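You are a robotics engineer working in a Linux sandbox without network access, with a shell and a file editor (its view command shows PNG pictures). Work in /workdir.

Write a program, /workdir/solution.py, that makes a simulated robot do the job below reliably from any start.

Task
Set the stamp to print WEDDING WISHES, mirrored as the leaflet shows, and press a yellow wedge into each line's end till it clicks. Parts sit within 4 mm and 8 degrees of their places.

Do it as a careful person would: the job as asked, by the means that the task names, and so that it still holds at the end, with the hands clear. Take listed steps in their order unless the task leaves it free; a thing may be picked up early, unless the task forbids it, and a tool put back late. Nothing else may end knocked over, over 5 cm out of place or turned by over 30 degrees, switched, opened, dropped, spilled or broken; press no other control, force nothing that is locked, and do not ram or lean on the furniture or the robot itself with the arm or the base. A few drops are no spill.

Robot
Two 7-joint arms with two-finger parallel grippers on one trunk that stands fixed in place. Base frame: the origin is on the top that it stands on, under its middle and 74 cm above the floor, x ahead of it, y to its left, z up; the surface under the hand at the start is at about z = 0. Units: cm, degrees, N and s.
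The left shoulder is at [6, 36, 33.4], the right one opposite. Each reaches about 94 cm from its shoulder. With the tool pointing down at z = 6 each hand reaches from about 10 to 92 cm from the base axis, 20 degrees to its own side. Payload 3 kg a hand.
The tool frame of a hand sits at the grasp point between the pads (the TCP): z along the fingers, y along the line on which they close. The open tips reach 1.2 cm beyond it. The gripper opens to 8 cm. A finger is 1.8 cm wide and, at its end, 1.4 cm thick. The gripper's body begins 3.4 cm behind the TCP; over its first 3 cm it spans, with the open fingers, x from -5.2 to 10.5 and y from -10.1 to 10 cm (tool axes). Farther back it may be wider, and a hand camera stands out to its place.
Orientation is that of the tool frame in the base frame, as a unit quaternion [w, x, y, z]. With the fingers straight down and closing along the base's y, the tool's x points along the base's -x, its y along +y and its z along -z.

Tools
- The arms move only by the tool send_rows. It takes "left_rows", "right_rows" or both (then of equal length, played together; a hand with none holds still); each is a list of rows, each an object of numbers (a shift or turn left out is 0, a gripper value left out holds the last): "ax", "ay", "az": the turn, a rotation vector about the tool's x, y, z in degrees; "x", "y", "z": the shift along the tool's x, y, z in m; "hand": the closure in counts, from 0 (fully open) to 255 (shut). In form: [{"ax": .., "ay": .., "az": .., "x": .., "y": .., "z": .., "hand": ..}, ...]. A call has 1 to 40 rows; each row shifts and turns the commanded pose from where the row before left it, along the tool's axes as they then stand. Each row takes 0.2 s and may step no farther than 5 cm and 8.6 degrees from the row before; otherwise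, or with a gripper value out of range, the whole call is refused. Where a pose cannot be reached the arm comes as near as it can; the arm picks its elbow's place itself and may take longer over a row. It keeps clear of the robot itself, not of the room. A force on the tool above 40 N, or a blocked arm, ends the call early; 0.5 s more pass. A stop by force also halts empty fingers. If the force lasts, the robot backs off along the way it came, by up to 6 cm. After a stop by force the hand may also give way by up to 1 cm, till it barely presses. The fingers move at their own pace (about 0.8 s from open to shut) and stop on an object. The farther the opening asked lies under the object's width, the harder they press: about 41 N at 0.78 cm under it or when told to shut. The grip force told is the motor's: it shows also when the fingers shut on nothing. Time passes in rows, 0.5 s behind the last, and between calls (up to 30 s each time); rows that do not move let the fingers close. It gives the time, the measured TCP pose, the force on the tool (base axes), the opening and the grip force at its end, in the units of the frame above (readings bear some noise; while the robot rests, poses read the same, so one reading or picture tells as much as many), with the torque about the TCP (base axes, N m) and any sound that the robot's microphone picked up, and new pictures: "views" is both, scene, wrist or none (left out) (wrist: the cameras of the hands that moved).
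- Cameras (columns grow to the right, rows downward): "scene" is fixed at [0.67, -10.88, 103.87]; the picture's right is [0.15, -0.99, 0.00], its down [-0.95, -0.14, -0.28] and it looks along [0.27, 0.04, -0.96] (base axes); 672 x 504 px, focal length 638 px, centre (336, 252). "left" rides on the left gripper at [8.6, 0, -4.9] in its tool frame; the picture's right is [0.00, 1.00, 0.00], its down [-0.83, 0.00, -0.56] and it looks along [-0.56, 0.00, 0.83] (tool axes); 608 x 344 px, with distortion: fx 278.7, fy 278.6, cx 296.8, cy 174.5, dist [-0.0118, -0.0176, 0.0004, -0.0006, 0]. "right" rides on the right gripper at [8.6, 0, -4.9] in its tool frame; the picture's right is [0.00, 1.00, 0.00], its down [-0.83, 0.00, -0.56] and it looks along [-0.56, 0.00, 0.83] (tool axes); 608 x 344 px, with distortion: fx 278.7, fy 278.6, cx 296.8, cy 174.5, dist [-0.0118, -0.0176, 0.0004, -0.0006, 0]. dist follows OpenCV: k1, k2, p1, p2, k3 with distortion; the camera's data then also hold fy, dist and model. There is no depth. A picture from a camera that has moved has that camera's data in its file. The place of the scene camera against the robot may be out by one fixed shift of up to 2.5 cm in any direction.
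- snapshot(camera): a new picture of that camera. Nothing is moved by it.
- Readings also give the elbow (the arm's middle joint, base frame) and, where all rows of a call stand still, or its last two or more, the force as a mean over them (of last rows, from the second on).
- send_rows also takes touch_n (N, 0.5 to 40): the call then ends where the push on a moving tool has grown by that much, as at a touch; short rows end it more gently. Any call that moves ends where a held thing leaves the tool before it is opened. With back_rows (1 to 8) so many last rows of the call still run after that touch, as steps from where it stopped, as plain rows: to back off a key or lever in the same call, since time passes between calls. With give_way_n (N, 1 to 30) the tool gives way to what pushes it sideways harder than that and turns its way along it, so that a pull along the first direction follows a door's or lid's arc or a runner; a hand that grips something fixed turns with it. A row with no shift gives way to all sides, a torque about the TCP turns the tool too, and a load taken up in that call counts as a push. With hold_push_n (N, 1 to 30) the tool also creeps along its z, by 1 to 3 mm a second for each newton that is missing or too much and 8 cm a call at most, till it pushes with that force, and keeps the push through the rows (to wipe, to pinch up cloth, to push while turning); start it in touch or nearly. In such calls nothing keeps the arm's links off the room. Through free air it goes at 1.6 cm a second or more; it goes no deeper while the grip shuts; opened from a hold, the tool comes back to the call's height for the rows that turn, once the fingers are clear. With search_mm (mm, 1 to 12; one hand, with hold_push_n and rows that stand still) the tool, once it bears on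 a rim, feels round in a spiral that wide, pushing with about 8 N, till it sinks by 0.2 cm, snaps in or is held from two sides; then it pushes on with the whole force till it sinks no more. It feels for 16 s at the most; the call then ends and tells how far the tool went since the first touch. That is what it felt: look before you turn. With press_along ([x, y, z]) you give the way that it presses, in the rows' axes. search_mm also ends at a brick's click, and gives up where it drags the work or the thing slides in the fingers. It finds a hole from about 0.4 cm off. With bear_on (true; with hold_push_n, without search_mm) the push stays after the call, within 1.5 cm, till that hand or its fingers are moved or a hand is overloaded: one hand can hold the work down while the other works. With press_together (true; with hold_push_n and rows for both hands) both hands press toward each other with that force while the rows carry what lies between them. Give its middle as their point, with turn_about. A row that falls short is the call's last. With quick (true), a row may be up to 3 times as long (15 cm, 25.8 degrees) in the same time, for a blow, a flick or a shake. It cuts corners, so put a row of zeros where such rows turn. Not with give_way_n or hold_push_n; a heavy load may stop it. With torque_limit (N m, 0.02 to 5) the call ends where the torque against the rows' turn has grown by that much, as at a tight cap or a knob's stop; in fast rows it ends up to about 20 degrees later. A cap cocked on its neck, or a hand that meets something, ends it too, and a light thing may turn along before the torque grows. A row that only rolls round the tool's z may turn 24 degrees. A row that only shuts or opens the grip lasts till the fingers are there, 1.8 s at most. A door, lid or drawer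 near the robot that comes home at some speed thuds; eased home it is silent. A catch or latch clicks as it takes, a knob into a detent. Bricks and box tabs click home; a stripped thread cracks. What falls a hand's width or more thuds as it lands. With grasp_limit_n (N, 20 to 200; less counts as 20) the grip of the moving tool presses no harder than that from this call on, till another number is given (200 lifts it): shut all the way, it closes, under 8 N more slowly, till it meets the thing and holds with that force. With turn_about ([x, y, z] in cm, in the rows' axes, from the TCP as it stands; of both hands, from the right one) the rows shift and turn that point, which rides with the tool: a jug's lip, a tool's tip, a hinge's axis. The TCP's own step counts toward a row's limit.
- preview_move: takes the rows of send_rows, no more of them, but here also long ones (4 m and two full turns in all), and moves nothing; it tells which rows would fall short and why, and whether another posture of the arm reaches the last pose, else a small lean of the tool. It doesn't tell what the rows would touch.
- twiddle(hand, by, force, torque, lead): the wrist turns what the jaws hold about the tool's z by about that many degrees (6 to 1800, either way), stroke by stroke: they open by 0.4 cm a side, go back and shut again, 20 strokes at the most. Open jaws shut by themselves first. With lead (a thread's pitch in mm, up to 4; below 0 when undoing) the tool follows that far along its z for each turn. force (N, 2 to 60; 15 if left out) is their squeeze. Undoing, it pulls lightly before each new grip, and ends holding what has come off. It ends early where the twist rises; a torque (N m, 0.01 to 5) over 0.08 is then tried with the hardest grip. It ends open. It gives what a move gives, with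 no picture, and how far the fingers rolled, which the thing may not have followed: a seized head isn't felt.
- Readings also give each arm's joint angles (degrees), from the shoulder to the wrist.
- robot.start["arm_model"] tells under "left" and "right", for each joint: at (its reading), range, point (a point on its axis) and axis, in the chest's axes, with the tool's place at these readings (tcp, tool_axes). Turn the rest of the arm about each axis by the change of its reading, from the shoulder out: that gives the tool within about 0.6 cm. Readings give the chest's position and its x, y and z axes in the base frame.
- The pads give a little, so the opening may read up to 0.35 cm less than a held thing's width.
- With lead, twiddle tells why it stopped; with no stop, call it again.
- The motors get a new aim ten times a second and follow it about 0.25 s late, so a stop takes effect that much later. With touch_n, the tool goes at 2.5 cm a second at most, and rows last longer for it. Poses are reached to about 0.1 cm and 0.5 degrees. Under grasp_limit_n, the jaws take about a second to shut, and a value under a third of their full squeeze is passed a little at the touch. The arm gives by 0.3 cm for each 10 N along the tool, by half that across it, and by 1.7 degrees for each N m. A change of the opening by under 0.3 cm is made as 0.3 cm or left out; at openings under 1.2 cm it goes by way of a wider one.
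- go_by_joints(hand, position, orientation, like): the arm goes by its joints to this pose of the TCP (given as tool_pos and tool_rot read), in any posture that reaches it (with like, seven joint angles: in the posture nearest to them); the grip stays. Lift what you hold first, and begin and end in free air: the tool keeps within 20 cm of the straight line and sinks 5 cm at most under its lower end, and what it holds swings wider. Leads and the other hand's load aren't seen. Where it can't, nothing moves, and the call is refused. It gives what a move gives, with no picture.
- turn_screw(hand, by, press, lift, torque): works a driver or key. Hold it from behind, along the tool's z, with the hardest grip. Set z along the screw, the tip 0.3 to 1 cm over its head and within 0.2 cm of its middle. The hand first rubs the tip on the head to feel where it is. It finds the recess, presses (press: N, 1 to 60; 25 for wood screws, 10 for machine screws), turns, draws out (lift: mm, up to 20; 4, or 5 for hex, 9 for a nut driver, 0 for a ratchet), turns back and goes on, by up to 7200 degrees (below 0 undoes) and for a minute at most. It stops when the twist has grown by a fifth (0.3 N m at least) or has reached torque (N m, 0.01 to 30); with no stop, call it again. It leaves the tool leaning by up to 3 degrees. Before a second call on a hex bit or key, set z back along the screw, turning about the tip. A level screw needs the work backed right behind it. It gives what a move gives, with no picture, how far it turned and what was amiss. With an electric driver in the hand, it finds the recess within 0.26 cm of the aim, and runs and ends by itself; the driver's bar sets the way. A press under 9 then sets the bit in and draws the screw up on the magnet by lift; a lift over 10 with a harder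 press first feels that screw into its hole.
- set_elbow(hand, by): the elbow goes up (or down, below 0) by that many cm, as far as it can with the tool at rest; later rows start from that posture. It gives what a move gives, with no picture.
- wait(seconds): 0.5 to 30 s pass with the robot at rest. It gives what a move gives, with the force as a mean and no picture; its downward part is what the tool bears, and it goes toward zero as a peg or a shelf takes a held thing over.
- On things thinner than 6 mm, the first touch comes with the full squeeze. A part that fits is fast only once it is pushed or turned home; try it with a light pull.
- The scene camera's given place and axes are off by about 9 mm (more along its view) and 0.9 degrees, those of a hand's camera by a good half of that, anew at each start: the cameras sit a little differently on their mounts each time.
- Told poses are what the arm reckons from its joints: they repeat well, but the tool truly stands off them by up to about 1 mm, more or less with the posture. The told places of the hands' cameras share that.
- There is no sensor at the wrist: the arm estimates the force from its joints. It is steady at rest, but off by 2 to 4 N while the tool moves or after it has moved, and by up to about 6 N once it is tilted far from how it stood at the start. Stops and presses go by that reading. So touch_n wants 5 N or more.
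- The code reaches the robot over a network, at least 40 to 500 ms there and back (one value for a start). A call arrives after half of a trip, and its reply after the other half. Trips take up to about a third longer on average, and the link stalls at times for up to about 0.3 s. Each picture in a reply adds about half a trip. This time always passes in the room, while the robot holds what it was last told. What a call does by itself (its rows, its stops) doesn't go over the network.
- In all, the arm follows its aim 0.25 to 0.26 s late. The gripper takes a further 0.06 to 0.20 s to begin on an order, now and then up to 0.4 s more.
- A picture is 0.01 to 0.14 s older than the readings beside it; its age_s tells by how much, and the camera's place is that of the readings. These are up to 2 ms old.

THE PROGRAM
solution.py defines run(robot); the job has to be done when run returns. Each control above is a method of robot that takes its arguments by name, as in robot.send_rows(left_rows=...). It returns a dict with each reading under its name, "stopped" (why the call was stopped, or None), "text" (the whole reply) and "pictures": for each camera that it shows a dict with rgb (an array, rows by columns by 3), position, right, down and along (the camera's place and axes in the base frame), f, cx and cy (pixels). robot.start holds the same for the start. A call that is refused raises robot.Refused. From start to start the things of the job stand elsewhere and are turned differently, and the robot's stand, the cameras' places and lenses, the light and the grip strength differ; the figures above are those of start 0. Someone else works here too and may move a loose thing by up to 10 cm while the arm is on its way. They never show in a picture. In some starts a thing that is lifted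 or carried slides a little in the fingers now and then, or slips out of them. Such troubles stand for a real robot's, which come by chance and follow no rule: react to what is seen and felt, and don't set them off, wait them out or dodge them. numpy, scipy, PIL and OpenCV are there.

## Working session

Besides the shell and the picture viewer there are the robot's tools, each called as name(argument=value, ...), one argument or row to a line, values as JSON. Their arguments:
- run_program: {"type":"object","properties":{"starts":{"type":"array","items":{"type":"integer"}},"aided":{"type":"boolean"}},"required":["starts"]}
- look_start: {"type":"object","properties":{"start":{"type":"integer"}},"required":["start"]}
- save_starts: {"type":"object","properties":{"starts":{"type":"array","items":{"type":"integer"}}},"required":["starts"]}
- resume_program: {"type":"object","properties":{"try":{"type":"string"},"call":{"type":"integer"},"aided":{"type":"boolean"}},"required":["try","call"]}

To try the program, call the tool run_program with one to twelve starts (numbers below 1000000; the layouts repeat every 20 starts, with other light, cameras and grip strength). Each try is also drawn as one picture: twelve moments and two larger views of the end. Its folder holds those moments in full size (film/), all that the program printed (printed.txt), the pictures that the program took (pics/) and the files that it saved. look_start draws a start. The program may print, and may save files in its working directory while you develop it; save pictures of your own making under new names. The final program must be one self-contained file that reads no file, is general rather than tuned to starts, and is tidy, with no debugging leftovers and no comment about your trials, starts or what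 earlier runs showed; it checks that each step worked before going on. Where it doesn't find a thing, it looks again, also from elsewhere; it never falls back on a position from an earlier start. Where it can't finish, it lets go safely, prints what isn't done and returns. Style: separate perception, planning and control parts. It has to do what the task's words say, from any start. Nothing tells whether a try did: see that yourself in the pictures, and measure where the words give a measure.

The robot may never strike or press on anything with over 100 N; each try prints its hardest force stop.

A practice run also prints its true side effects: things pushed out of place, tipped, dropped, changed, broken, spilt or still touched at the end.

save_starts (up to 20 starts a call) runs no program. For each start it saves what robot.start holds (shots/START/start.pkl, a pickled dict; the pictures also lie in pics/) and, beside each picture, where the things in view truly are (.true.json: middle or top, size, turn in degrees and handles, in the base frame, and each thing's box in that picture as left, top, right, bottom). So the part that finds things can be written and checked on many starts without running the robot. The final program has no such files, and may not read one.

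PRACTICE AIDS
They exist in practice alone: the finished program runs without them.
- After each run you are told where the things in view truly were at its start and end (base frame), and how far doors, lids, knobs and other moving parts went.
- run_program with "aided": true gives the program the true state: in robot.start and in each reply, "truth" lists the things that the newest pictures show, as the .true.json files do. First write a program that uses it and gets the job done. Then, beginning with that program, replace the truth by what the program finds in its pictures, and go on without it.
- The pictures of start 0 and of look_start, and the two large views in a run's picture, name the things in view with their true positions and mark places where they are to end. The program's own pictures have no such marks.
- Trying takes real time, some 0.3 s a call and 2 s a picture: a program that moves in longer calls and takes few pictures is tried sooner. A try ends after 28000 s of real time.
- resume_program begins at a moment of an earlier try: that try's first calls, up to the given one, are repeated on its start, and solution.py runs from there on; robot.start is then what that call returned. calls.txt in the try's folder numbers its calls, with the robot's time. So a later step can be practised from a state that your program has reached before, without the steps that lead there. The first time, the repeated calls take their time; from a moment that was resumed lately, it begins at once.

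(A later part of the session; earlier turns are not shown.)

run_program(
  starts=[117,119,112,114,102,101,103,115,113,407],
  aided=true,
)

```text
start 117: the program ran to its end; ended at 1398 s after 948 calls; force stops 0; side effects: none; picture: runs/022_start117/film.png
truly, at the start (base frame, cm): type holder middle [28.5, -12.1, 1.4], turned -173.0 degrees; letter w block middle [28.6, -39.4, 1.5], turned -85.0 degrees; letter e block middle [20.6, 27.5, 1.1], turned 113.0 degrees; letter d block middle [35.7, -46.2, 1.5], turned -89.0 degrees; letter d block middle [38.9, 15.6, 1.5], turned 116.0 degrees; letter i block middle [26.0, 33.6, 1.5], turned -127.0 degrees; letter n block middle [35.4, -32.2, 1.5], turned -85.0 degrees; letter g block middle [43.0, 23.5, 1.5], turned -97.0 degrees; letter w block middle [39.5, -45.2, 1.5], turned 145.0 degrees; letter i block middle [32.7, 17.0, 1.5], turned 0.0 degrees; letter s block middle [28.7, -46.4, 1.5], turned -80.0 degrees; letter h block middle [35.6, -39.2, 1.5], turned -92.0 degrees; letter e block middle [30.4, 42.5, 1.1], turned 139.0 degrees; letter s block middle [23.4, 42.4, 1.1], turned -63.0 degrees; locking wedge middle [43.0, 16.5, 1.3], turned -90.0 degrees; locking wedge middle [28.4, -32.4, 1.3], turned -89.0 degrees
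truly, at the end (base frame, cm): type holder middle [28.1, -9.1, 1.4], turned -173.0 degrees; letter w block middle [22.7, -7.7, 2.9], turned -173.0 degrees; letter e block middle [29.9, -6.9, 2.9], turned -173.0 degrees; letter d block middle [25.9, -11.5, 2.9], turned -173.0 degrees; letter d block middle [27.7, -11.3, 2.9], turned -173.0 degrees; letter i block middle [29.5, -11.0, 2.9], turned -173.0 degrees; letter n block middle [31.3, -10.8, 2.9], turned -173.0 degrees; letter g block middle [33.0, -10.6, 2.9], turned -173.0 degrees; letter w block middle [22.3, -11.9, 2.9], turned -173.0 degrees; letter i block middle [24.5, -7.5, 2.9], turned 7.0 degrees; letter s block middle [31.7, -6.6, 2.9], turned 7.0 degrees; letter h block middle [28.1, -7.1, 2.9], turned 7.0 degrees; letter e block middle [24.1, -11.7, 2.9], turned -173.0 degrees; letter s block middle [26.3, -7.2, 2.9], turned 7.0 degrees; locking wedge middle [33.3, -6.4, 2.7], turned 7.0 degrees; locking wedge middle [34.7, -10.4, 2.7], turned -173.0 degrees
forced slide [-8.  0.  0.]
holder now [20.44, -12.05, 0.0] yaw -172.2 lean 0.0 False
Trying again: the E can't be taken as planned
The stamp is set and locked.
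seated 15 views 98 real 1338s

start 119: the program ran to its end; ended at 1266 s after 880 calls; force stops 0; side effects: none; picture: runs/022_start119/film.png
truly, at the start (base frame, cm): type holder middle [29.0, 3.6, 1.4], turned -164.0 degrees; letter w block middle [28.1, -24.6, 1.5], turned -92.0 degrees; letter e block middle [25.2, 31.3, 1.5], turned 156.0 degrees; letter d block middle [34.2, -32.3, 1.5], turned -96.0 degrees; letter d block middle [34.9, 28.7, 1.5], turned 101.0 degrees; letter i block middle [26.2, 37.2, 1.5], turned 35.0 degrees; letter n block middle [35.8, -18.4, 1.5], turned -92.0 degrees; letter g block middle [43.0, 33.5, 1.5], turned -97.0 degrees; letter w block middle [41.3, -35.3, 1.5], turned 91.0 degrees; letter i block middle [24.4, 41.4, 1.5], turned -91.0 degrees; letter s block middle [27.3, -31.5, 1.5], turned -87.0 degrees; letter h block middle [35.0, -25.3, 1.5], turned -99.0 degrees; letter e block middle [24.6, 27.1, 1.5], turned -79.0 degrees; letter s block middle [27.6, 53.0, 1.1], turned 164.0 degrees; locking wedge middle [43.0, 26.5, 1.3], turned -90.0 degrees; locking wedge middle [28.9, -17.6, 1.3], turned -96.0 degrees
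truly, at the end (base frame, cm): type holder middle [26.2, 6.5, 1.4], turned -164.0 degrees; letter w block middle [21.0, 2.8, 2.9], turned -163.0 degrees; letter e block middle [27.5, 9.0, 2.9], turned -164.0 degrees; letter d block middle [26.2, 4.3, 2.9], turned -163.0 degrees; letter d block middle [24.5, 3.8, 2.9], turned -163.0 degrees; letter i block middle [27.9, 4.8, 2.9], turned 17.0 degrees; letter n block middle [29.6, 5.4, 2.9], turned -163.0 degrees; letter g block middle [31.4, 5.8, 2.9], turned -164.0 degrees; letter w block middle [20.6, 7.0, 2.9], turned -164.0 degrees; letter i block middle [22.4, 7.4, 2.9], turned 16.0 degrees; letter s block middle [24.1, 8.0, 2.9], turned 16.0 degrees; letter h block middle [25.8, 8.5, 2.9], turned -164.0 degrees; letter e block middle [22.7, 3.3, 2.9], turned -163.0 degrees; letter s block middle [29.3, 9.5, 2.9], turned -164.0 degrees; locking wedge middle [30.9, 10.0, 2.7], turned -164.0 degrees; locking wedge middle [32.9, 6.3, 2.7], turned -163.0 degrees
forced slide [-8.  0.  0.]
holder now [20.89, 3.78, 0.0] yaw -164.2 lean 0.0 False
Trying again: the G isn't where it was
The stamp is set and locked.
seated 15 views 97 real 1278s

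start 112: the program ran to its end; ended at 1238 s after 901 calls; force stops 0; side effects: none; picture: runs/022_start112/film.png
truly, at the start (base frame, cm): type holder middle [27.1, -9.3, 1.4], turned 95.0 degrees; letter w block middle [27.9, -35.4, 1.5], turned -91.0 degrees; letter e block middle [28.0, 32.6, 1.5], turned -44.0 degrees; letter d block middle [34.3, -42.9, 1.5], turned -95.0 degrees; letter d block middle [38.5, 42.4, 1.1], turned 75.0 degrees; letter i block middle [39.2, 19.4, 1.5], turned 168.0 degrees; letter n block middle [35.5, -29.0, 1.5], turned -91.0 degrees; letter g block middle [43.0, 23.5, 1.5], turned -97.0 degrees; letter w block middle [41.1, -43.9, 1.5], turned 168.0 degrees; letter i block middle [21.8, 33.6, 1.1], turned -166.0 degrees; letter s block middle [27.3, -42.3, 1.5], turned -86.0 degrees; letter h block middle [34.9, -35.9, 1.5], turned -98.0 degrees; letter e block middle [37.7, 26.9, 1.5], turned -95.0 degrees; letter s block middle [33.0, 20.6, 1.5], turned -92.0 degrees; locking wedge middle [43.0, 16.5, 1.3], turned -90.0 degrees; locking wedge middle [28.5, -28.4, 1.3], turned -95.0 degrees
truly, at the end (base frame, cm): type holder middle [26.3, -11.0, 1.4], turned 95.0 degrees; letter w block middle [27.9, -5.6, 2.9], turned 95.0 degrees; letter e block middle [23.9, -6.9, 2.9], turned 95.0 degrees; letter d block middle [24.0, -8.7, 2.9], turned 95.0 degrees; letter d block middle [24.2, -10.5, 2.9], turned 95.0 degrees; letter i block middle [28.1, -7.4, 2.9], turned 95.0 degrees; letter n block middle [24.5, -14.1, 2.9], turned -85.0 degrees; letter g block middle [24.6, -15.9, 2.9], turned 95.0 degrees; letter w block middle [23.8, -5.1, 2.9], turned 95.0 degrees; letter i block middle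 [24.4, -12.3, 2.9], turned 95.0 degrees; letter s block middle [28.2, -9.2, 2.9], turned -85.0 degrees; letter h block middle [28.4, -11.0, 2.9], turned -85.0 degrees; letter e block middle [28.6, -12.8, 2.9], turned 95.0 degrees; letter s block middle [28.7, -14.6, 2.9], turned -86.0 degrees; locking wedge middle [28.8, -16.2, 2.7], turned -86.0 degrees; locking wedge middle [24.8, -17.5, 2.7], turned -85.0 degrees
forced slide [-6.  0.  0.]
holder now [21.27, -9.16, 0.0] yaw 95.1 lean 0.0 False
Trying again: the W isn't where it was
The stamp is set and locked.
seated 15 views 98 real 1241s

start 114: the program ran to its end; ended at 1096 s after 780 calls; force stops 0; side effects: none; picture: runs/022_start114/film.png
truly, at the start (base frame, cm): type holder middle [28.4, 4.1, 1.4], turned -28.0 degrees; letter w block middle [28.2, -25.7, 1.5], turned -80.0 degrees; letter e block middle [38.5, 41.3, 1.5], turned 97.0 degrees; letter d block middle [35.9, -32.0, 1.5], turned -84.0 degrees; letter d block middle [36.0, 33.5, 1.5], turned -81.0 degrees; letter i block middle [36.2, 26.9, 1.5], turned -54.0 degrees; letter n block middle [34.4, -18.0, 1.5], turned -80.0 degrees; letter g block middle [43.0, 33.5, 1.5], turned -97.0 degrees; letter w block middle [39.3, -18.6, 1.5], turned 102.0 degrees; letter i block middle [31.2, 29.3, 1.5], turned -147.0 degrees; letter s block middle [29.0, -32.7, 1.5], turned -75.0 degrees; letter h block middle [35.2, -25.0, 1.5], turned -87.0 degrees; letter e block middle [25.1, 29.2, 1.5], turned -127.0 degrees; letter s block middle [21.7, 34.6, 1.1], turned 93.0 degrees; locking wedge middle [43.0, 26.5, 1.3], turned -90.0 degrees; locking wedge middle [27.5, -18.8, 1.3], turned -84.0 degrees
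truly, at the end (base frame, cm): type holder middle [26.8, 4.0, 1.4], turned -28.0 degrees; letter w block middle [33.2, 2.9, 2.9], turned -28.0 degrees; letter e block middle [24.1, 3.2, 2.9], turned -28.0 degrees; letter d block middle [28.4, 5.5, 2.9], turned -28.0 degrees; letter d block middle [30.0, 4.7, 2.9], turned -28.0 degrees; letter i block middle [26.8, 6.4, 2.9], turned -28.0 degrees; letter n block middle [25.2, 7.2, 2.9], turned -28.0 degrees; letter g block middle [23.6, 8.1, 2.9], turned -28.0 degrees; letter w block middle [30.4, -0.3, 2.9], turned -29.0 degrees; letter i block middle [28.9, 0.6, 2.9], turned 151.0 degrees; letter s block middle [27.2, 1.4, 2.9], turned -28.0 degrees; letter h block middle [25.7, 2.3, 2.9], turned -28.0 degrees; letter e block middle [31.6, 3.8, 2.9], turned -28.0 degrees; letter s block middle [22.5, 4.0, 2.9], turned 152.0 degrees; locking wedge middle [22.2, 8.8, 2.7], turned -28.0 degrees; locking wedge middle [21.0, 4.8, 2.7], turned -28.0 degrees
forced slide [-8.  0.  0.]
holder now [20.59, 3.95, 0.0] yaw -28.1 lean 0.0 False
Trying again: the S can't be taken as planned
The stamp is set and locked.
seated 15 views 93 real 1111s

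start 102: the program ran to its end; ended at 1337 s after 846 calls; force stops 0; side effects: none; picture: runs/022_start102/film.png
truly, at the start (base frame, cm): type holder middle [29.4, 2.8, 1.4], turned -94.0 degrees; letter w block middle [28.4, -24.2, 1.5], turned -95.0 degrees; letter e block middle [23.6, 42.9, 1.5], turned 86.0 degrees; letter d block middle [34.3, -32.2, 1.5], turned -99.0 degrees; letter d block middle [24.8, 52.8, 1.1], turned 31.0 degrees; letter i block middle [35.5, 31.6, 1.5], turned 83.0 degrees; letter n block middle [36.4, -18.4, 1.5], turned -95.0 degrees; letter g block middle [41.4, 33.3, 1.5], turned -97.0 degrees; letter w block middle [45.5, -27.1, 1.5], turned -35.0 degrees; letter i block middle [23.1, 28.2, 1.5], turned -75.0 degrees; letter s block middle [27.4, -31.1, 1.5], turned -90.0 degrees; letter h block middle [35.3, -25.3, 1.5], turned -102.0 degrees; letter e block middle [28.5, 29.0, 1.5], turned -70.0 degrees; letter s block middle [36.5, 49.5, 1.1], turned -153.0 degrees; locking wedge middle [41.4, 26.3, 1.3], turned -90.0 degrees; locking wedge middle [29.5, -17.3, 1.3], turned -99.0 degrees
truly, at the end (base frame, cm): type holder middle [27.3, 6.4, 1.4], turned -94.0 degrees; letter w block middle [28.9, 0.2, 2.9], turned -94.0 degrees; letter e block middle [25.4, 8.6, 2.9], turned -94.0 degrees; letter d block middle [29.3, 5.6, 2.9], turned -94.0 degrees; letter d block middle [29.1, 3.8, 2.9], turned -94.0 degrees; letter i block middle [29.4, 7.4, 2.9], turned 86.0 degrees; letter n block middle [29.5, 9.2, 2.9], turned -94.0 degrees; letter g block middle [29.7, 11.0, 2.9], turned -94.0 degrees; letter w block middle [24.9, 1.4, 2.9], turned -94.0 degrees; letter i block middle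 [25.0, 3.2, 2.9], turned -94.0 degrees; letter s block middle [25.5, 10.5, 2.9], turned -94.0 degrees; letter h block middle [25.2, 6.8, 2.9], turned -94.0 degrees; letter e block middle [29.0, 2.0, 2.9], turned -94.0 degrees; letter s block middle [25.1, 5.0, 2.9], turned 86.0 degrees; locking wedge middle [29.8, 12.7, 2.7], turned -94.0 degrees; locking wedge middle [25.6, 12.1, 2.7], turned -94.0 degrees
forced slide [-8.  2.  0.]
holder now [21.37, 4.83, 0.0] yaw -94.4 lean 0.0 False
The stamp is set and locked.
seated 15 views 95 real 1284s

start 101: the program ran to its end; ended at 1317 s after 787 calls; force stops 1, the hardest at 40 N; side effects: none; picture: runs/022_start101/film.png
truly, at the start (base frame, cm): type holder middle [37.7, -7.0, 1.4], turned 109.0 degrees; letter w block middle [29.0, -34.5, 1.5], turned -86.0 degrees; letter e block middle [38.6, 32.6, 1.5], turned 166.0 degrees; letter d block middle [36.0, -41.5, 1.5], turned -90.0 degrees; letter d block middle [38.2, 24.1, 1.5], turned 88.0 degrees; letter i block middle [32.5, 16.0, 1.5], turned 87.0 degrees; letter n block middle [36.0, -27.5, 1.5], turned -86.0 degrees; letter g block middle [43.2, 21.7, 1.5], turned -95.0 degrees; letter w block middle [43.8, -50.8, 1.1], turned -44.0 degrees; letter i block middle [32.9, 24.5, 1.5], turned 18.0 degrees; letter s block middle [29.0, -41.5, 1.5], turned -81.0 degrees; letter h block middle [36.0, -34.5, 1.5], turned -93.0 degrees; letter e block middle [28.7, 32.0, 1.5], turned -134.0 degrees; letter s block middle [29.0, 21.5, 1.5], turned -91.0 degrees; locking wedge middle [43.4, 14.7, 1.3], turned -88.0 degrees; locking wedge middle [29.0, -27.5, 1.3], turned -90.0 degrees
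truly, at the end (base frame, cm): type holder middle [38.5, -6.2, 1.4], turned 110.0 degrees; letter w block middle [34.5, -1.1, 2.9], turned 110.0 degrees; letter e block middle [35.1, -2.8, 2.9], turned 110.0 degrees; letter d block middle [36.3, -6.2, 2.9], turned 110.0 degrees; letter d block middle [35.8, -4.5, 2.9], turned 110.0 degrees; letter i block middle [36.9, -7.9, 2.9], turned 110.0 degrees; letter n block middle [37.7, -10.0, 3.3], turned -69.0 degrees; letter g block middle [27.3, -4.7, 1.1], turned 118.0 degrees; letter w block middle [38.6, -0.6, 2.9], turned 110.0 degrees; letter i block middle [39.3, -2.3, 2.9], turned -70.0 degrees; letter s block middle [41.7, -9.1, 2.9], turned -70.0 degrees; letter h block middle [40.4, -5.7, 2.9], turned -70.0 degrees; letter e block middle [41.1, -7.4, 2.9], turned 110.0 degrees; letter s block middle [39.9, -4.0, 2.9], turned -70.0 degrees; locking wedge middle [42.3, -10.7, 2.7], turned -70.0 degrees; locking wedge middle [38.7, -12.9, 2.7], turned -70.0 degrees
forced slide [5. 0. 0.]
holder now [42.74, -7.1, 0.0] yaw 109.5 lean 0.0 False
Trying again: stopped in row 1 (left hand): the force on the tool passed its limit at 40 N (the readings are from after the stop); the commanded pose is now the measured one
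Not done. Not seen in place: N, G. Lines locked: 2.
seated 15 views 101 real 1278s

start 103: the program ran to its end; ended at 1009 s after 714 calls; force stops 0; side effects: none; picture: runs/022_start103/film.png
truly, at the start (base frame, cm): type holder middle [34.2, 6.2, 1.4], turned 94.0 degrees; letter w block middle [27.7, -24.5, 1.5], turned -84.0 degrees; letter e block middle [24.5, 33.2, 1.5], turned -165.0 degrees; letter d block middle [34.9, -31.3, 1.5], turned -88.0 degrees; letter d block middle [30.8, 27.2, 1.5], turned 62.0 degrees; letter i block middle [36.6, 35.5, 1.5], turned -1.0 degrees; letter n block middle [34.5, -17.3, 1.5], turned -84.0 degrees; letter g block middle [43.0, 33.5, 1.5], turned -97.0 degrees; letter w block middle [40.9, -29.4, 1.5], turned 49.0 degrees; letter i block middle [34.0, 41.9, 1.5], turned -45.0 degrees; letter s block middle [27.9, -31.5, 1.5], turned -79.0 degrees; letter h block middle [34.7, -24.3, 1.5], turned -91.0 degrees; letter e block middle [21.8, 27.0, 1.1], turned 18.0 degrees; letter s block middle [28.3, 52.6, 1.1], turned 160.0 degrees; locking wedge middle [43.0, 26.5, 1.3], turned -90.0 degrees; locking wedge middle [27.5, -17.5, 1.3], turned -88.0 degrees
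truly, at the end (base frame, cm): type holder middle [39.2, 6.8, 1.4], turned 95.0 degrees; letter w block middle [36.6, 12.7, 2.9], turned 96.0 degrees; letter e block middle [41.5, 5.0, 2.9], turned 95.0 degrees; letter d block middle [37.1, 7.3, 2.9], turned 96.0 degrees; letter d block middle [36.9, 9.1, 2.9], turned 96.0 degrees; letter i block middle [40.9, 10.4, 2.9], turned 95.0 degrees; letter n block middle [37.5, 3.7, 2.9], turned -84.0 degrees; letter g block middle [37.7, 1.9, 2.9], turned 96.0 degrees; letter w block middle [40.8, 12.2, 2.9], turned 95.0 degrees; letter i block middle [37.3, 5.5, 2.9], turned -84.0 degrees; letter s block middle [41.1, 8.6, 2.9], turned -85.0 degrees; letter h block middle [41.3, 6.8, 2.9], turned -84.0 degrees; letter e block middle [36.8, 10.9, 2.9], turned 96.0 degrees; letter s block middle [41.6, 3.1, 2.9], turned 95.0 degrees; locking wedge middle [41.8, 1.5, 2.7], turned -85.0 degrees; locking wedge middle [37.8, 0.2, 2.7], turned -84.0 degrees
forced slide [8. 0. 0.]
holder now [42.15, 6.29, 0.0] yaw 95.0 lean 0.0 False
The stamp is set and locked.
seated 15 views 93 real 1032s

start 115: the program ran to its end; ended at 1002 s after 750 calls; force stops 0; side effects: none; picture: runs/022_start115/film.png
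truly, at the start (base frame, cm): type holder middle [34.0, -6.4, 1.4], turned 48.0 degrees; letter w block middle [28.4, -35.4, 1.5], turned -89.0 degrees; letter e block middle [27.0, 39.5, 1.1], turned 113.0 degrees; letter d block middle [35.0, -42.7, 1.5], turned -93.0 degrees; letter d block middle [25.1, 31.5, 1.5], turned 79.0 degrees; letter i block middle [26.6, 24.3, 1.5], turned 39.0 degrees; letter n block middle [35.7, -28.7, 1.5], turned -89.0 degrees; letter g block middle [43.0, 23.5, 1.5], turned -97.0 degrees; letter w block middle [51.3, -34.4, 1.1], turned -53.0 degrees; letter i block middle [21.0, 16.7, 1.1], turned -147.0 degrees; letter s block middle [28.0, -42.4, 1.5], turned -84.0 degrees; letter h block middle [35.4, -35.7, 1.5], turned -96.0 degrees; letter e block middle [32.2, 38.4, 1.1], turned 23.0 degrees; letter s block middle [39.1, 32.1, 1.5], turned -115.0 degrees; locking wedge middle [43.0, 16.5, 1.3], turned -90.0 degrees; locking wedge middle [28.7, -28.4, 1.3], turned -93.0 degrees
truly, at the end (base frame, cm): type holder middle [39.8, -5.8, 1.4], turned 48.0 degrees; letter w block middle [42.3, 0.0, 2.9], turned 48.0 degrees; letter e block middle [41.1, -1.3, 2.9], turned 48.0 degrees; letter d block middle [38.7, -4.0, 2.9], turned 48.0 degrees; letter d block middle [39.9, -2.6, 2.9], turned 48.0 degrees; letter i block middle [37.5, -5.3, 2.9], turned 48.0 degrees; letter n block middle [36.2, -6.6, 2.9], turned -132.0 degrees; letter g block middle [35.0, -8.0, 2.9], turned 48.0 degrees; letter w block middle [44.8, -3.3, 2.9], turned 48.0 degrees; letter i block middle [43.6, -4.7, 2.9], turned -132.0 degrees; letter s block middle [38.7, -10.0, 2.9], turned -132.0 degrees; letter h block middle [41.2, -7.4,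 2.9], turned -132.0 degrees; letter e block middle [39.9, -8.7, 2.9], turned 48.0 degrees; letter s block middle [42.4, -6.0, 2.9], turned -132.0 degrees; locking wedge middle [37.7, -11.2, 2.7], turned -132.0 degrees; locking wedge middle [34.0, -9.1, 2.7], turned -132.0 degrees
forced slide [8. 0. 0.]
holder now [41.97, -6.55, 0.0] yaw 47.5 lean 0.0 False
Trying again: the G isn't where it was
The stamp is set and locked.
seated 15 views 95 real 1033s

start 113: the program ran to its end; ended at 1276 s after 849 calls; force stops 0; side effects: none; picture: runs/022_start113/film.png
truly, at the start (base frame, cm): type holder middle [32.5, -13.5, 1.4], turned -61.0 degrees; letter w block middle [23.1, -38.4, 1.5], turned -89.0 degrees; letter e block middle [19.0, 31.7, 1.5], turned -51.0 degrees; letter d block middle [29.7, -45.8, 1.5], turned -93.0 degrees; letter d block middle [26.7, 22.6, 1.5], turned -163.0 degrees; letter i block middle [24.8, 42.6, 1.1], turned 104.0 degrees; letter n block middle [30.5, -31.8, 1.5], turned -89.0 degrees; letter g block middle [36.6, 22.1, 1.5], turned -97.0 degrees; letter w block middle [38.8, -41.8, 1.5], turned -64.0 degrees; letter i block middle [20.0, 27.2, 1.5], turned 109.0 degrees; letter s block middle [22.7, -45.4, 1.5], turned -84.0 degrees; letter h block middle [30.1, -38.8, 1.5], turned -96.0 degrees; letter e block middle [33.9, 42.7, 1.1], turned 112.0 degrees; letter s block middle [24.8, 28.9, 1.5], turned -139.0 degrees; locking wedge middle [36.6, 15.1, 1.3], turned -90.0 degrees; locking wedge middle [23.6, -31.4, 1.3], turned -93.0 degrees
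truly, at the end (base frame, cm): type holder middle [34.3, -7.4, 1.4], turned -60.0 degrees; letter w block middle [35.2, -12.9, 2.9], turned -59.0 degrees; letter e block middle [31.5, -6.7, 2.9], turned -60.0 degrees; letter d block middle [36.4, -6.9, 2.9], turned -59.0 degrees; letter d block middle [37.3, -8.5, 2.9], turned -59.0 degrees; letter i block middle [35.4, -5.4, 2.9], turned 121.0 degrees; letter n block middle [34.6, -3.8, 2.9], turned -59.0 degrees; letter g block middle [33.7, -2.3, 2.9], turned -59.0 degrees; letter w block middle [39.1, -11.6, 2.9], turned -59.0 degrees; letter i block middle [34.2, -11.4, 2.9], turned 120.0 degrees; letter s block middle [30.6, -5.1, 2.9], turned -59.0 degrees; letter h block middle [32.4, -8.3, 2.9], turned -60.0 degrees; letter e block middle [38.2, -10.1, 2.9], turned -59.0 degrees; letter s block middle [33.3, -9.8, 2.9], turned 120.0 degrees; locking wedge middle [32.8, -0.9, 2.7], turned -60.0 degrees; locking wedge middle [29.7, -3.7, 2.7], turned -59.0 degrees
forced slide [6. 0. 0.]
holder now [38.52, -13.36, 0.0] yaw -60.3 lean 0.0 False
The stamp is set and locked.
seated 15 views 98 real 1253s

start 407: the program ran to its end; ended at 1169 s after 832 calls; force stops 0; side effects: none; picture: runs/022_start407/film.png
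truly, at the start (base frame, cm): type holder middle [37.7, -0.8, 1.4], turned 33.0 degrees; letter w block middle [28.5, -31.1, 1.5], turned -88.0 degrees; letter e block middle [37.7, 23.5, 1.5], turned -115.0 degrees; letter d block middle [35.3, -38.3, 1.5], turned -92.0 degrees; letter d block middle [38.1, 46.1, 1.1], turned 169.0 degrees; letter i block middle [19.5, 38.8, 0.9], turned 7.0 degrees; letter n block middle [35.7, -24.3, 1.5], turned -88.0 degrees; letter g block middle [43.0, 28.5, 1.5], turned -97.0 degrees; letter w block middle [51.2, -32.1, 1.1], turned 142.0 degrees; letter i block middle [36.0, 33.9, 1.5], turned -167.0 degrees; letter s block middle [28.3, -38.1, 1.5], turned -83.0 degrees; letter h block middle [35.5, -31.3, 1.5], turned -95.0 degrees; letter e block middle [26.4, 39.3, 1.5], turned 111.0 degrees; letter s block middle [33.7, 23.9, 1.5], turned 103.0 degrees; locking wedge middle [43.0, 21.5, 1.3], turned -90.0 degrees; locking wedge middle [28.7, -24.1, 1.3], turned -92.0 degrees
truly, at the end (base frame, cm): type holder middle [42.2, -0.7, 1.4], turned 34.0 degrees; letter w block middle [46.1, 4.4, 2.9], turned 34.0 degrees; letter e block middle [41.7, -3.6, 2.9], turned 34.0 degrees; letter d block middle [41.6, 1.3, 2.9], turned 34.0 degrees; letter d block middle [43.1, 2.3, 2.9], turned 34.0 degrees; letter i block middle [46.2, -0.5, 2.9], turned -146.0 degrees; letter n block middle [38.6, -0.7, 2.9], turned -146.0 degrees; letter g block middle [37.1, -1.7, 2.9], turned 34.0 degrees; letter w block middle [47.7, 0.5, 2.9], turned 34.0 degrees; letter i block middle [40.1, 0.4, 2.9], turned -146.0 degrees; letter s block middle [40.2, -4.6, 2.9], turned -146.0 degrees; letter h block middle [43.2, -2.5, 2.9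], turned 34.0 degrees; letter e block middle [44.6, 3.4, 2.9], turned 34.0 degrees; letter s block middle [44.7, -1.5, 2.9], turned 34.0 degrees; locking wedge middle [38.8, -5.5, 2.7], turned -146.0 degrees; locking wedge middle [35.7, -2.6, 2.7], turned -146.0 degrees
forced slide [4. 0. 0.]
holder now [41.58, -0.81, 0.0] yaw 34.6 lean 0.0 True
Trying again: the fingers didn't close on the I
The stamp is set and locked.
seated 15 views 116 real 1175s
```

```bash
cd /workdir; tail -n 12 tmp/b.txt | cut -c1-150; n=$(grep -n "passed its limit" runs/022_start101/log.txt | head -1 | cut -d: -f1); sed -n "$((n-45)),$((n+75))p" runs/022_start101/log.txt | cut -c1-210
```

```text
148 16 [ 27.2 -13.8] -153 -> ('left', [27.2, -13.8, 3.2, -153.4, 0.0], [2.0, 0.0]) 0.3s None 29
151 19 [22.9  3.8] -158 -> ('right', [22.9, 3.8, 3.2, 202.0, 0.0], [4.0, 4.0]) 1.3s None 28
153 1 [44.3 -9.9] 97 -> ('right', [43.8, -5.5, 3.4, 97.1, 15.0], [-5.0, 0.0]) 1.8s None 20
154 2 [20.3  1.4] -83 -> None 6.1s loop for E [([34.0, 3.0, 1.1], -60), ([31.0, -3.0, 1.1], 60)] 21
163 12 [24.  -5.9] 96 -> ('left', [24.0, -5.9, 3.2, -84.1, 0.0], [4.0, -1.0]) 0.5s None 26
164 13 [ 38.1 -10.8] -65 -> ('left', [38.1, -10.8, 3.2, -64.6, 0.0], [-5.0, 0.0]) 0.7s None 28
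174 3 [42.1  1.8] 107 -> ('right', [42.1, 1.8, 3.2, 107.3, 0.0], [-4.0, 0.0]) 2.2s None 24
175 4 [22.5 -9.9] 21 -> ('left', [22.5, -9.9, 3.2, 21.3, 0.0], [6.0, 2.0]) 4.3s None 26
180 9 [ 20.3 -12.8] -166 -> ('left', [22.8, -12.2, 3.2, -166.5, 0.0], [8.0, 3.0]) 1.5s None 28
183 13 [ 36.7 -10.4] -61 -> ('left', [36.7, -10.4, 3.2, -60.8, 0.0], [-3.0, 0.0]) 0.4s None 28
186 16 [ 24.5 -10.5] -149 -> ('left', [24.5, -10.5, 3.2, -149.4, 0.0], [3.0, 1.0]) 0.4s None 28
189 19 [24.2  3.8] -165 -> ('right', [24.2, 3.8, 3.2, 194.5, 0.0], [3.0, 3.0]) 0.8s None 27
    view80 left held S[0.28, -0.0, 1.38] turn[180.0, -0.0, 0.0] s0.00
  = track_holder  True [0.0s]
  = locate_held view80 S[0.26, -0.08, 1.35] turn[180.0, -0.0, -0.0] s0.98 [0.0s]
> insert  S[-3.78, -2.06, 2.9] turn[0.0, 0.0, 0.0] s0.00 0.75
      #610 t1042.3 l 2r [42.07, -9.8, 7.19, -70.21, -0.06] o2.14 F[-0.4, 0.0, 0.4] j[39, 30, 12, 119, -13, 31, -10] de3   
      #611 t1044.2 l 5r [42.09, -9.77, 5.33, -70.21, -0.06] o2.14 F[-0.1, -1.2, -0.1] j[39, 33, 12, 119, -14, 29, -9] de3   
      #612 t1045.3 l 1r [42.02, -9.79, 5.32, -69.73, 0.03] o2.14 F[-0.1, 0.3, -0.8] j[39, 33, 12, 119, -13, 29, -9] de4   
      #613 t1046.9 l 3r [42.06, -9.78, 4.21, -69.73, 0.03] o2.14 F[-0.4, -0.7, 0.0] j[39, 34, 12, 118, -14, 28, -9] de4   
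      #614 t1048.9 l 5r [41.7, -8.85, 4.36, -69.73, -0.13] o2.14 F[0.5, -2.5, -1.2] j[39, 33, 12, 121, -14, 27, -9] de4   
      #615 t1050.1 l 1r [41.68, -8.83, 4.32, -69.64, -0.06] o2.72 F[-0.1, -0.5, -0.7] j[39, 33, 11, 121, -14, 27, -8] de4   
      #616 t1051.8 l 4r [41.62, -8.79, 8.78, -69.64, -0.06] o2.72 F[0.0, -0.7, -1.8] j[38, 27, 13, 122, -12, 32, -10] de3   
      #617 t1052.9 l 1r [41.61, -8.81, 8.77, -69.64, -0.06] o2.72 F[-0.3, -0.4, -2.1] j[38, 27, 13, 122, -12, 32, -10] de3   
    view81 left held None
  = track_holder  True [0.0s]
  = locate_seated view81 S[-3.89, -2.06, 2.9] turn[-0.1, -0.1, -0.1] s0.99 [0.0s]
  = choose  left wedge[29.05, -27.63, 1.3] turn[0.0, 0.0, 90.4] s0.99 [29.06, -28.03, 2.75, -89.56, 0.0] > [38.72, -12.86, 4.15, -69.7, 0.0] seats=True [0.0s]
> take  left wedge[29.05, -27.63, 1.3] turn[0.0, 0.0, 90.4] s0.99 [29.06, -28.03, 2.75, -89.56, 0.0] > [38.72, -12.86, 4.15, -69.7, 0.0] seats=True
      #619 t1055.1 l 3r [35.44, -18.41, 8.02, -79.45, 0.07] o3.04 F[0.7, -0.7, -1.4] j[46, 34, 16, 111, -15, 36, -8] de4   
      #620 t1056.6 l 3r [29.21, -28.06, 7.41, -89.35, 0.08] o3.04 F[0.8, -0.2, -0.8] j[54, 44, 18, 95, -18, 44, -9] de5   
      #621 t1057.7 l 1r [29.2, -28.04, 7.37, -89.35, 0.0] o3.04 F[0.2, 1.0, 0.0] j[54, 44, 18, 95, -18, 44, -9] de5   
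    view82 left held None
  = locate_loose view82 wedge[28.88, -27.57, 1.3] turn[0.0, 0.0, 91.1] s0.91 [0.0s]
      #622 t1059.2 l 2r [28.96, -28.0, 5.24, -89.35, 0.0] o3.04 F[0.3, -0.1, 1.2] j[55, 47, 17, 94, -19, 42, -8] de5   
      #623 t1061.5 l 7r [28.9, -27.97, 2.65, -89.35, 0.0] o3.04 F[0.3, 0.0, -1.1] j[56, 50, 16, 94, -20, 40, -8] de5   
      #624 t1062.9 l 1r [28.9, -27.96, 2.63, -88.87, 0.0] o2.14 F[1.3, -1.4, 0.0] j[56, 50, 16, 94, -20, 40, -7] de5   
      #625 t1064.7 l 4r [28.83, -27.91, 7.48, -88.87, 0.0] o2.14 F[0.5, -0.8, -1.6] j[54, 44, 18, 96, -18, 44, -8] de5   
> seat  wedge[-6.3, 2.06, 2.7] turn[0.0, 0.0, 0.0] s0.00
      #626 t1066.8 l 6r [39.09, -13.46, 8.53, -69.64, 0.09] o2.14 F[-0.8, -1.1, -1.5] j[43, 30, 13, 117, -12, 34, -6] de3   
      #627 t1067.9 l 1r [39.07, -13.5, 8.53, -69.64, 0.16] o2.14 F[-0.5, -0.7, -1.6] j[43, 30, 13, 117, -12, 34, -6] de3   
    view83 left held wedge[0.39, -0.0, 1.45] turn[180.0, -0.0, 0.0] s0.00
  = track_holder  True [0.0s]
  = locate_held view83 wedge[0.39, -0.09, 1.45] turn[180.0, -0.0, -0.0] s0.95 [0.1s]
> insert  wedge[-6.3, 2.06, 2.7] turn[0.0, 0.0, 0.0] s0.00 0.70
      #628 t1069.5 l 2r [39.01, -13.44, 7.03, -69.64, 0.16] o2.14 F[-0.8, -0.5, 0.6] j[43, 32, 13, 117, -12, 32, -5] de4   
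      #629 t1071.3 l 5r [39.05, -13.43, 5.23, -69.64, 0.16] o2.14 F[1.4, 0.0, -0.1] j[44, 34, 12, 116, -13, 31, -5] de4   
      #630 t1072.9 l 3r [38.73, -12.78, 5.22, -69.64, 0.16] o2.14 F[0.2, -0.3, -1.4] j[44, 34, 12, 118, -13, 30, -5] de4   
      #631 t1074.4 l 3r [38.69, -12.85, 4.19, -69.64, -0.41] o2.14 F[-0.3, 0.2, -0.1] j[44, 35, 12, 118, -14, 28, -4] de4   
> press  4.15 1
      #632 t1075.7 l 2r [38.7, -12.85, 4.16, -69.8, -0.41] o2.14 F[-1.6, 2.7, 6.5] j[44, 35, 12, 118, -14, 28, -4] de4   
      #633 t1076.8 l 1r [38.71, -12.86, 4.15, -69.8, -0.32] o2.14 F[-3.1, 4.7, 11.0] j[44, 35, 12, 118, -14, 28, -4] de4   
      #634 t1078.1 l 2r [38.72, -12.87, 4.14, -69.8, -0.51] o2.14 F[-2.7, 3.8, 14.6] j[44, 35, 12, 118, -14, 28, -4] de4   
      #635 t1079.2 l 1r [38.71, -12.87, 4.02, -69.8, -0.51] o2.14 F[-3.7, 4.0, 17.9] j[44, 35, 11, 118, -14, 28, -4] de4 snap  
      #636 t1080.5 l 2r [38.73, -12.89, 3.98, -69.8, -0.51] o2.14 F[-4.0, 5.0, 20.2] j[44, 35, 11, 118, -14, 28, -4] de4   
      #637 t1081.5 l 1r [38.74, -12.89, 3.94, -69.8, -0.41] o2.14 F[-5.6, 6.4, 23.8] j[44, 35, 12, 117, -14, 28, -4] de4   
      #638 t1082.6 l 1r [38.74, -12.89, 3.94, -69.64, -0.57] o2.14 F[0.4, -1.9, 2.6] j[44, 35, 12, 117, -14, 28, -4] de4   
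      #639 t1083.8 l 1r [38.74, -12.91, 3.94, -69.64, -0.0] o3.14 F[-0.5, -0.1, -0.9] j[44, 36, 12, 117, -14, 29, -4] de4  stopped in row 1 (left hand): the force on the tool passed its limit at 40 N (the readi
!! Trying again: stopped in row 1 (left hand): the force on the tool passed its limit at 40 N (the readings are from after the stop); the commanded pose is now the measured one
      #640 t1085.5 l 4r [38.75, -12.81, 8.43, -69.64, -0.07] o3.14 F[0.9, -0.7, -1.6] j[42, 30, 13, 119, -12, 33, -6] de4   
> search 
      #642 t1088.0 l 6r [43.27, -16.31, 15.0, -54.35, 33.71] o0.0 F[-1.3, 0.2, 0.2] j[48, 53, 10, 62, -7, 99, 4] de2   
      #643 t1089.0 l 1r [43.29, -16.31, 14.95, -54.46, 33.84] o0.0 F[-1.1, 0.2, -0.1] j[49, 53, 10, 62, -7, 99, 3] de2   
    view84 left held None
      #645 t1091.1 l 3r [33.81, -16.65, 15.01, -62.26, 34.07] o0.0 F[-1.1, -0.1, -0.4] j[52, 43, 13, 81, -8, 91, 5] de3   
      #646 t1092.2 l 1r [33.83, -16.65, 14.97, -62.09, 34.07] o0.0 F[-0.3, -0.1, -0.5] j[52, 43, 13, 81, -8, 91, 5] de3   
    view85 left held None
      #648 t1094.7 l 5r [49.2, -13.75, 15.5, -34.39, 24.18] o0.0 F[-1.2, -1.0, -0.3] j[42, 46, 8, 73, 0, 84, 14] de2   
      #649 t1095.8 l 1r [49.15, -13.75, 15.5, -34.64, 23.98] o0.0 F[-1.2, -0.6, -0.6] j[42, 46, 8, 73, 0, 84, 14] de2   
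    view86 left held None
> inspect 
      #651 t1097.9 l 3r [40.95, -9.18, 19.64, -52.46, 33.73] o0.0 F[-0.6, -1.0, -0.4] j[44, 34, 11, 88, -5, 92, 4] de2   
      #652 t1099.1 l 1r [40.97, -9.21, 19.64, -52.35, 33.84] o0.0 F[-0.3, -1.2, -0.5] j[44, 34, 11, 88, -5, 92, 4] de2   
    view87 left held None
  = track_holder  True [0.0s]
  = locate_seated view87 W[6.07, 2.06, 2.9] turn[-0.0, -0.1, 0.8] s0.99 [0.0s]
  = locate_seated view87 E[4.26, 2.07, 2.9] turn[0.1, 0.0, 0.3] s0.99 [0.0s]
  = locate_seated view87 D[2.45, 2.08, 2.9] turn[-0.3, -0.1, 0.2] s0.99 [0.0s]
  = locate_seated view87 D[0.65, 2.07, 2.9] turn[-0.2, -0.2, 0.2] s0.99 [0.0s]
  = locate_seated view87 I[-1.16, 2.08, 2.9] turn[-0.2, 0.0, 0.3] s0.99 [0.0s]
  = locate_seated view87 N[-2.98, 2.08, 2.9] turn[0.0, -0.1, 0.3] s0.98 [0.0s]
  = locate_seated view87 G[-4.81, 2.06, 2.9] turn[0.2, -0.2, 0.1] s0.99 [0.0s]
  = locate_seated view87 W[5.22, -2.04, 2.9] turn[0.1, -0.2, 0.2] s0.99 [0.0s]
  = locate_seated view87 I[3.39, -2.06, 2.9] turn[0.1, -0.1, 0.5] s0.99 [0.0s]
  = locate_seated view87 S[1.58, -2.06, 2.9] turn[0.1, -0.1, 0.5] s0.99 [0.0s]
  = locate_seated view87 H[-0.25, -2.03, 2.9] turn[-0.2, -0.0, 0.1] s0.99 [0.0s]
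  = locate_seated view87 E[-2.05, -2.07, 2.9] turn[0.0, -0.1, 0.3] s0.99 [0.0s]
  = locate_seated view87 S[-3.9, -2.06, 2.9] turn[-0.1, -0.1, 0.5] s0.99 [0.0s]
  = inspect  (view87, ()) [0.2s]
> examine_spots  (view84, view85, view86, view87) False 0.11
> examine_spots  (view84, view85, view86, view87) True 0.11
> examine  view86 [38.64, -12.65, 3.7] wedge
      #653 t1102.5 l 8r [38.55, 2.37, 22.98, -6.13, 16.92] o0.0 F[-1.4, 0.3, -0.8] j[36, 2, 6, 131, 11, 62, 30] de0   
      #654 t1105.0 l 8r [36.01, 13.84, 26.52, 39.99, 0.16] o0.0 F[-0.3, 0.0, -0.9] j[29, -26, 8, 156, 5, 50, 73] de2   
      #655 t1106.7 l 4r [34.1, 28.02, 30.22, 39.73, 0.19] o0.0 F[-0.3, -1.2, -1.1] j[20, -48, -4, 164, -3, 63, 58] de2   
      #656 t1108.3 l 4r [32.04, 42.05, 33.92, 39.73, 0.3] o0.0 F[-0.2, -0.2, -1.4] j[7, -58, -18, 162, -15, 75, 41] de10   
      #657 t1110.0 l 4r [30.13, 56.11, 37.7, 39.73, 0.19] o0.0 F[0.1, -1.6, -1.5] j[1, -54, -32, 150, -25, 80, 25] de18   
      #658 joints [-26, -46, -11, 152, -9, 74, 8] 
      #660 t1114.1 r 5r [34.0, -40.7, 29.35, -14.43, 11.22] o0.0 F[-1.2, 1.0, 0.6] j[-1, -40, -9, 159, -4, 72, 9] de3   
      #661 t1116.0 r 5r [38.07, -25.35, 20.66, 10.78, 22.6] o0.0 F[-0.1, 0.8, 0.4] j[15, -12, 2, 150, 3, 65, 4] de0   
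      #662 t1118.0 r 5r [42.08, -10.11, 11.88, 35.88, 34.05] o0.0 F[-0.6, 1.4, 0.1] j[25, 22, 11, 122, -4, 71, 3] de2   
      #663 t1119.1 r 1r [42.17, -10.09, 11.88, 35.61, 33.9] o0.0 F[-0.9, 1.3, 0.3] j[25, 22, 11, 122, -4, 71, 3] de2   
    view88 right held None
      #665 t1123.4 r 14r [39.12, -13.56, 10.43, -54.41, 1.79] o0.0 F[-1.2, 1.4, -1.3] j[29, 4, 5, 156, 4, 20, 84] de0   
      #666 t1124.5 r 1r [39.14, -13.54, 10.45, -54.16, 1.95] o0.0 F[-1.3, 1.6, -1.2] j[29, 4, 5, 156, 4, 20, 84] de0   
    view89 right held None
      #668 t1128.6 r 13r [36.79, -13.92, 12.8, 35.85, -8.2] o0.0 F[-0.4, 1.6, 0.3] j[33, -4, 3, 165, 1, 11, -1] de0   
      #669 t1129.7 r 1r [36.81, -13.93, 12.79, 35.75, -8.09] o0.0 F[-0.6, 1.4, 0.3] j[33, -4, 3, 165, 1, 11, -1] de0   
    view90 right held None
      #671 t1133.9 r 13r [38.7, -12.77, 10.59, 126.11, -7.8] o0.0 F[-0.1, 0.9, 0.0] j[37, 4, -1, 155, 21, 23, -110] de0   
      #672 t1135.0 r 1r [38.68, -12.78, 10.59, 125.9, -7.84] o0.0 F[-0.1, 0.8, 0.3] j[37, 4, -1, 155, 21, 22, -110] de0   
    view91 right held None
      #674 t1139.1 r 13r [38.72, -12.56, 10.51, 215.95, -7.8] o0.0 F[-0.4, -0.3, -0.3] j[32, 6, 3, 151, 0, 32, -180] de0   
      #675 t1140.2 r 1r [38.72, -12.56, 10.51, 215.85, -7.8] o0.0 F[-0.4, -0.2, -0.3] j[32, 6, 3, 151, 0, 32, -180] de0   
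    view92 right held None
  = identify_stray (view86, view88, view89, view90, view91, view92) wedge[38.64, -12.58, 2.73] turn[0.0, 0.0, -69.3] s0.77 [1.5s]
      #676 t1145.7 r 13r [35.79, -27.04, 19.65, 130.5, -5.17] o0.0 F[-0.5, 1.3, 0.5] j[20, -28, -6, 169, 3, 41, -118] de1   
      #677 t1149.2 r 13r [32.95, -41.53, 28.93, 45.28, -2.89] o0.0 F[0.4, 1.2, 0.8] j[-14, -52, 1, 169, 4, 62, -60] de1   
      #678 t1152.6 r 13r [30.03, -56.02, 38.13, -39.99, -0.15] o0.0 F[-1.1, 0.3, -0.7] j[-48, -46, 7, 151, 5, 74, -4] de3   
  = choose  left wedge[38.64, -12.58, 2.73] turn[0.0, 0.0, -69.3] s0.77 [38.64, -12.58, 4.15, -69.34, 0.0] > [28.0, -6.0, 2.32, -60.0, 0.0] seats=False [0.2s]
> take  left wedge[38.64, -12.58, 2.73] turn[0.0, 0.0, -69.3] s0.77 [38.64, -12.58, 4.15, -69.34, 0.0] > [28.0, -6.0, 2.32, -60.0, 0.0] seats=False
      #680 t1154.9 l 5r [32.09, 38.74, 30.56, 12.63, -0.15] o2.69 F[1.0, -0.1, -1.8] j[-7, -55, 1, 168, 0, 68, 6] de0   
      #681 t1156.8 l 5r [34.3, 21.64, 23.19, -15.06, 0.26] o2.69 F[0.2, 0.0, -0.4] j[15, -34, 14, 167, 10, 48, 4] de4   
      #682 t1158.7 l 5r [36.44, 4.57, 15.83, -42.09, 0.19] o2.69 F[-0.2, 0.9, -0.2] j[21, 0, 25, 149, 0, 32, 4] de0   
      #683 joints [21, -1, 25, 149, 1, 31, 4] 
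      #684 t1162.3 l 5r [38.71, -12.57, 8.46, -69.22, 0.32] o2.69 F[0.5, 0.6, -1.5] j[32, 31, 24, 118, -22, 35, 1] de6   
      #685 joints [45, 29, 11, 119, -10, 33, -6] 
      #686 t1164.8 l 1r [38.61, -12.61, 8.51, -69.22, -0.03] o2.69 F[0.1, 0.3, 0.1] j[45, 29, 11, 119, -10, 33, -6] de3   
    view93 left held None
  = locate_loose view93 wedge[38.5, -12.53, 2.73] turn[0.0, 0.0, -69.3] s1.00 [0.0s]
      #687 t1166.3 l 2r [38.48, -12.5, 6.63, -69.22, 0.06] o2.69 F[0.2, -0.8, -0.1] j[45, 31, 11, 119, -10, 31, -6] de3   
      #688 t1168.6 l 7r [38.55, -12.52, 4.02, -69.22, 0.06] o2.69 F[0.0, -1.6, 0.1] j[46, 35, 10, 118, -11, 28, -6] de3   
      #689 t1169.9 l 1r [38.55, -12.52, 4.03, -69.22, 0.06] o2.18 F[-0.4, -1.5, 0.2] j[46, 35, 10, 118, -11, 28, -6] de3   
```

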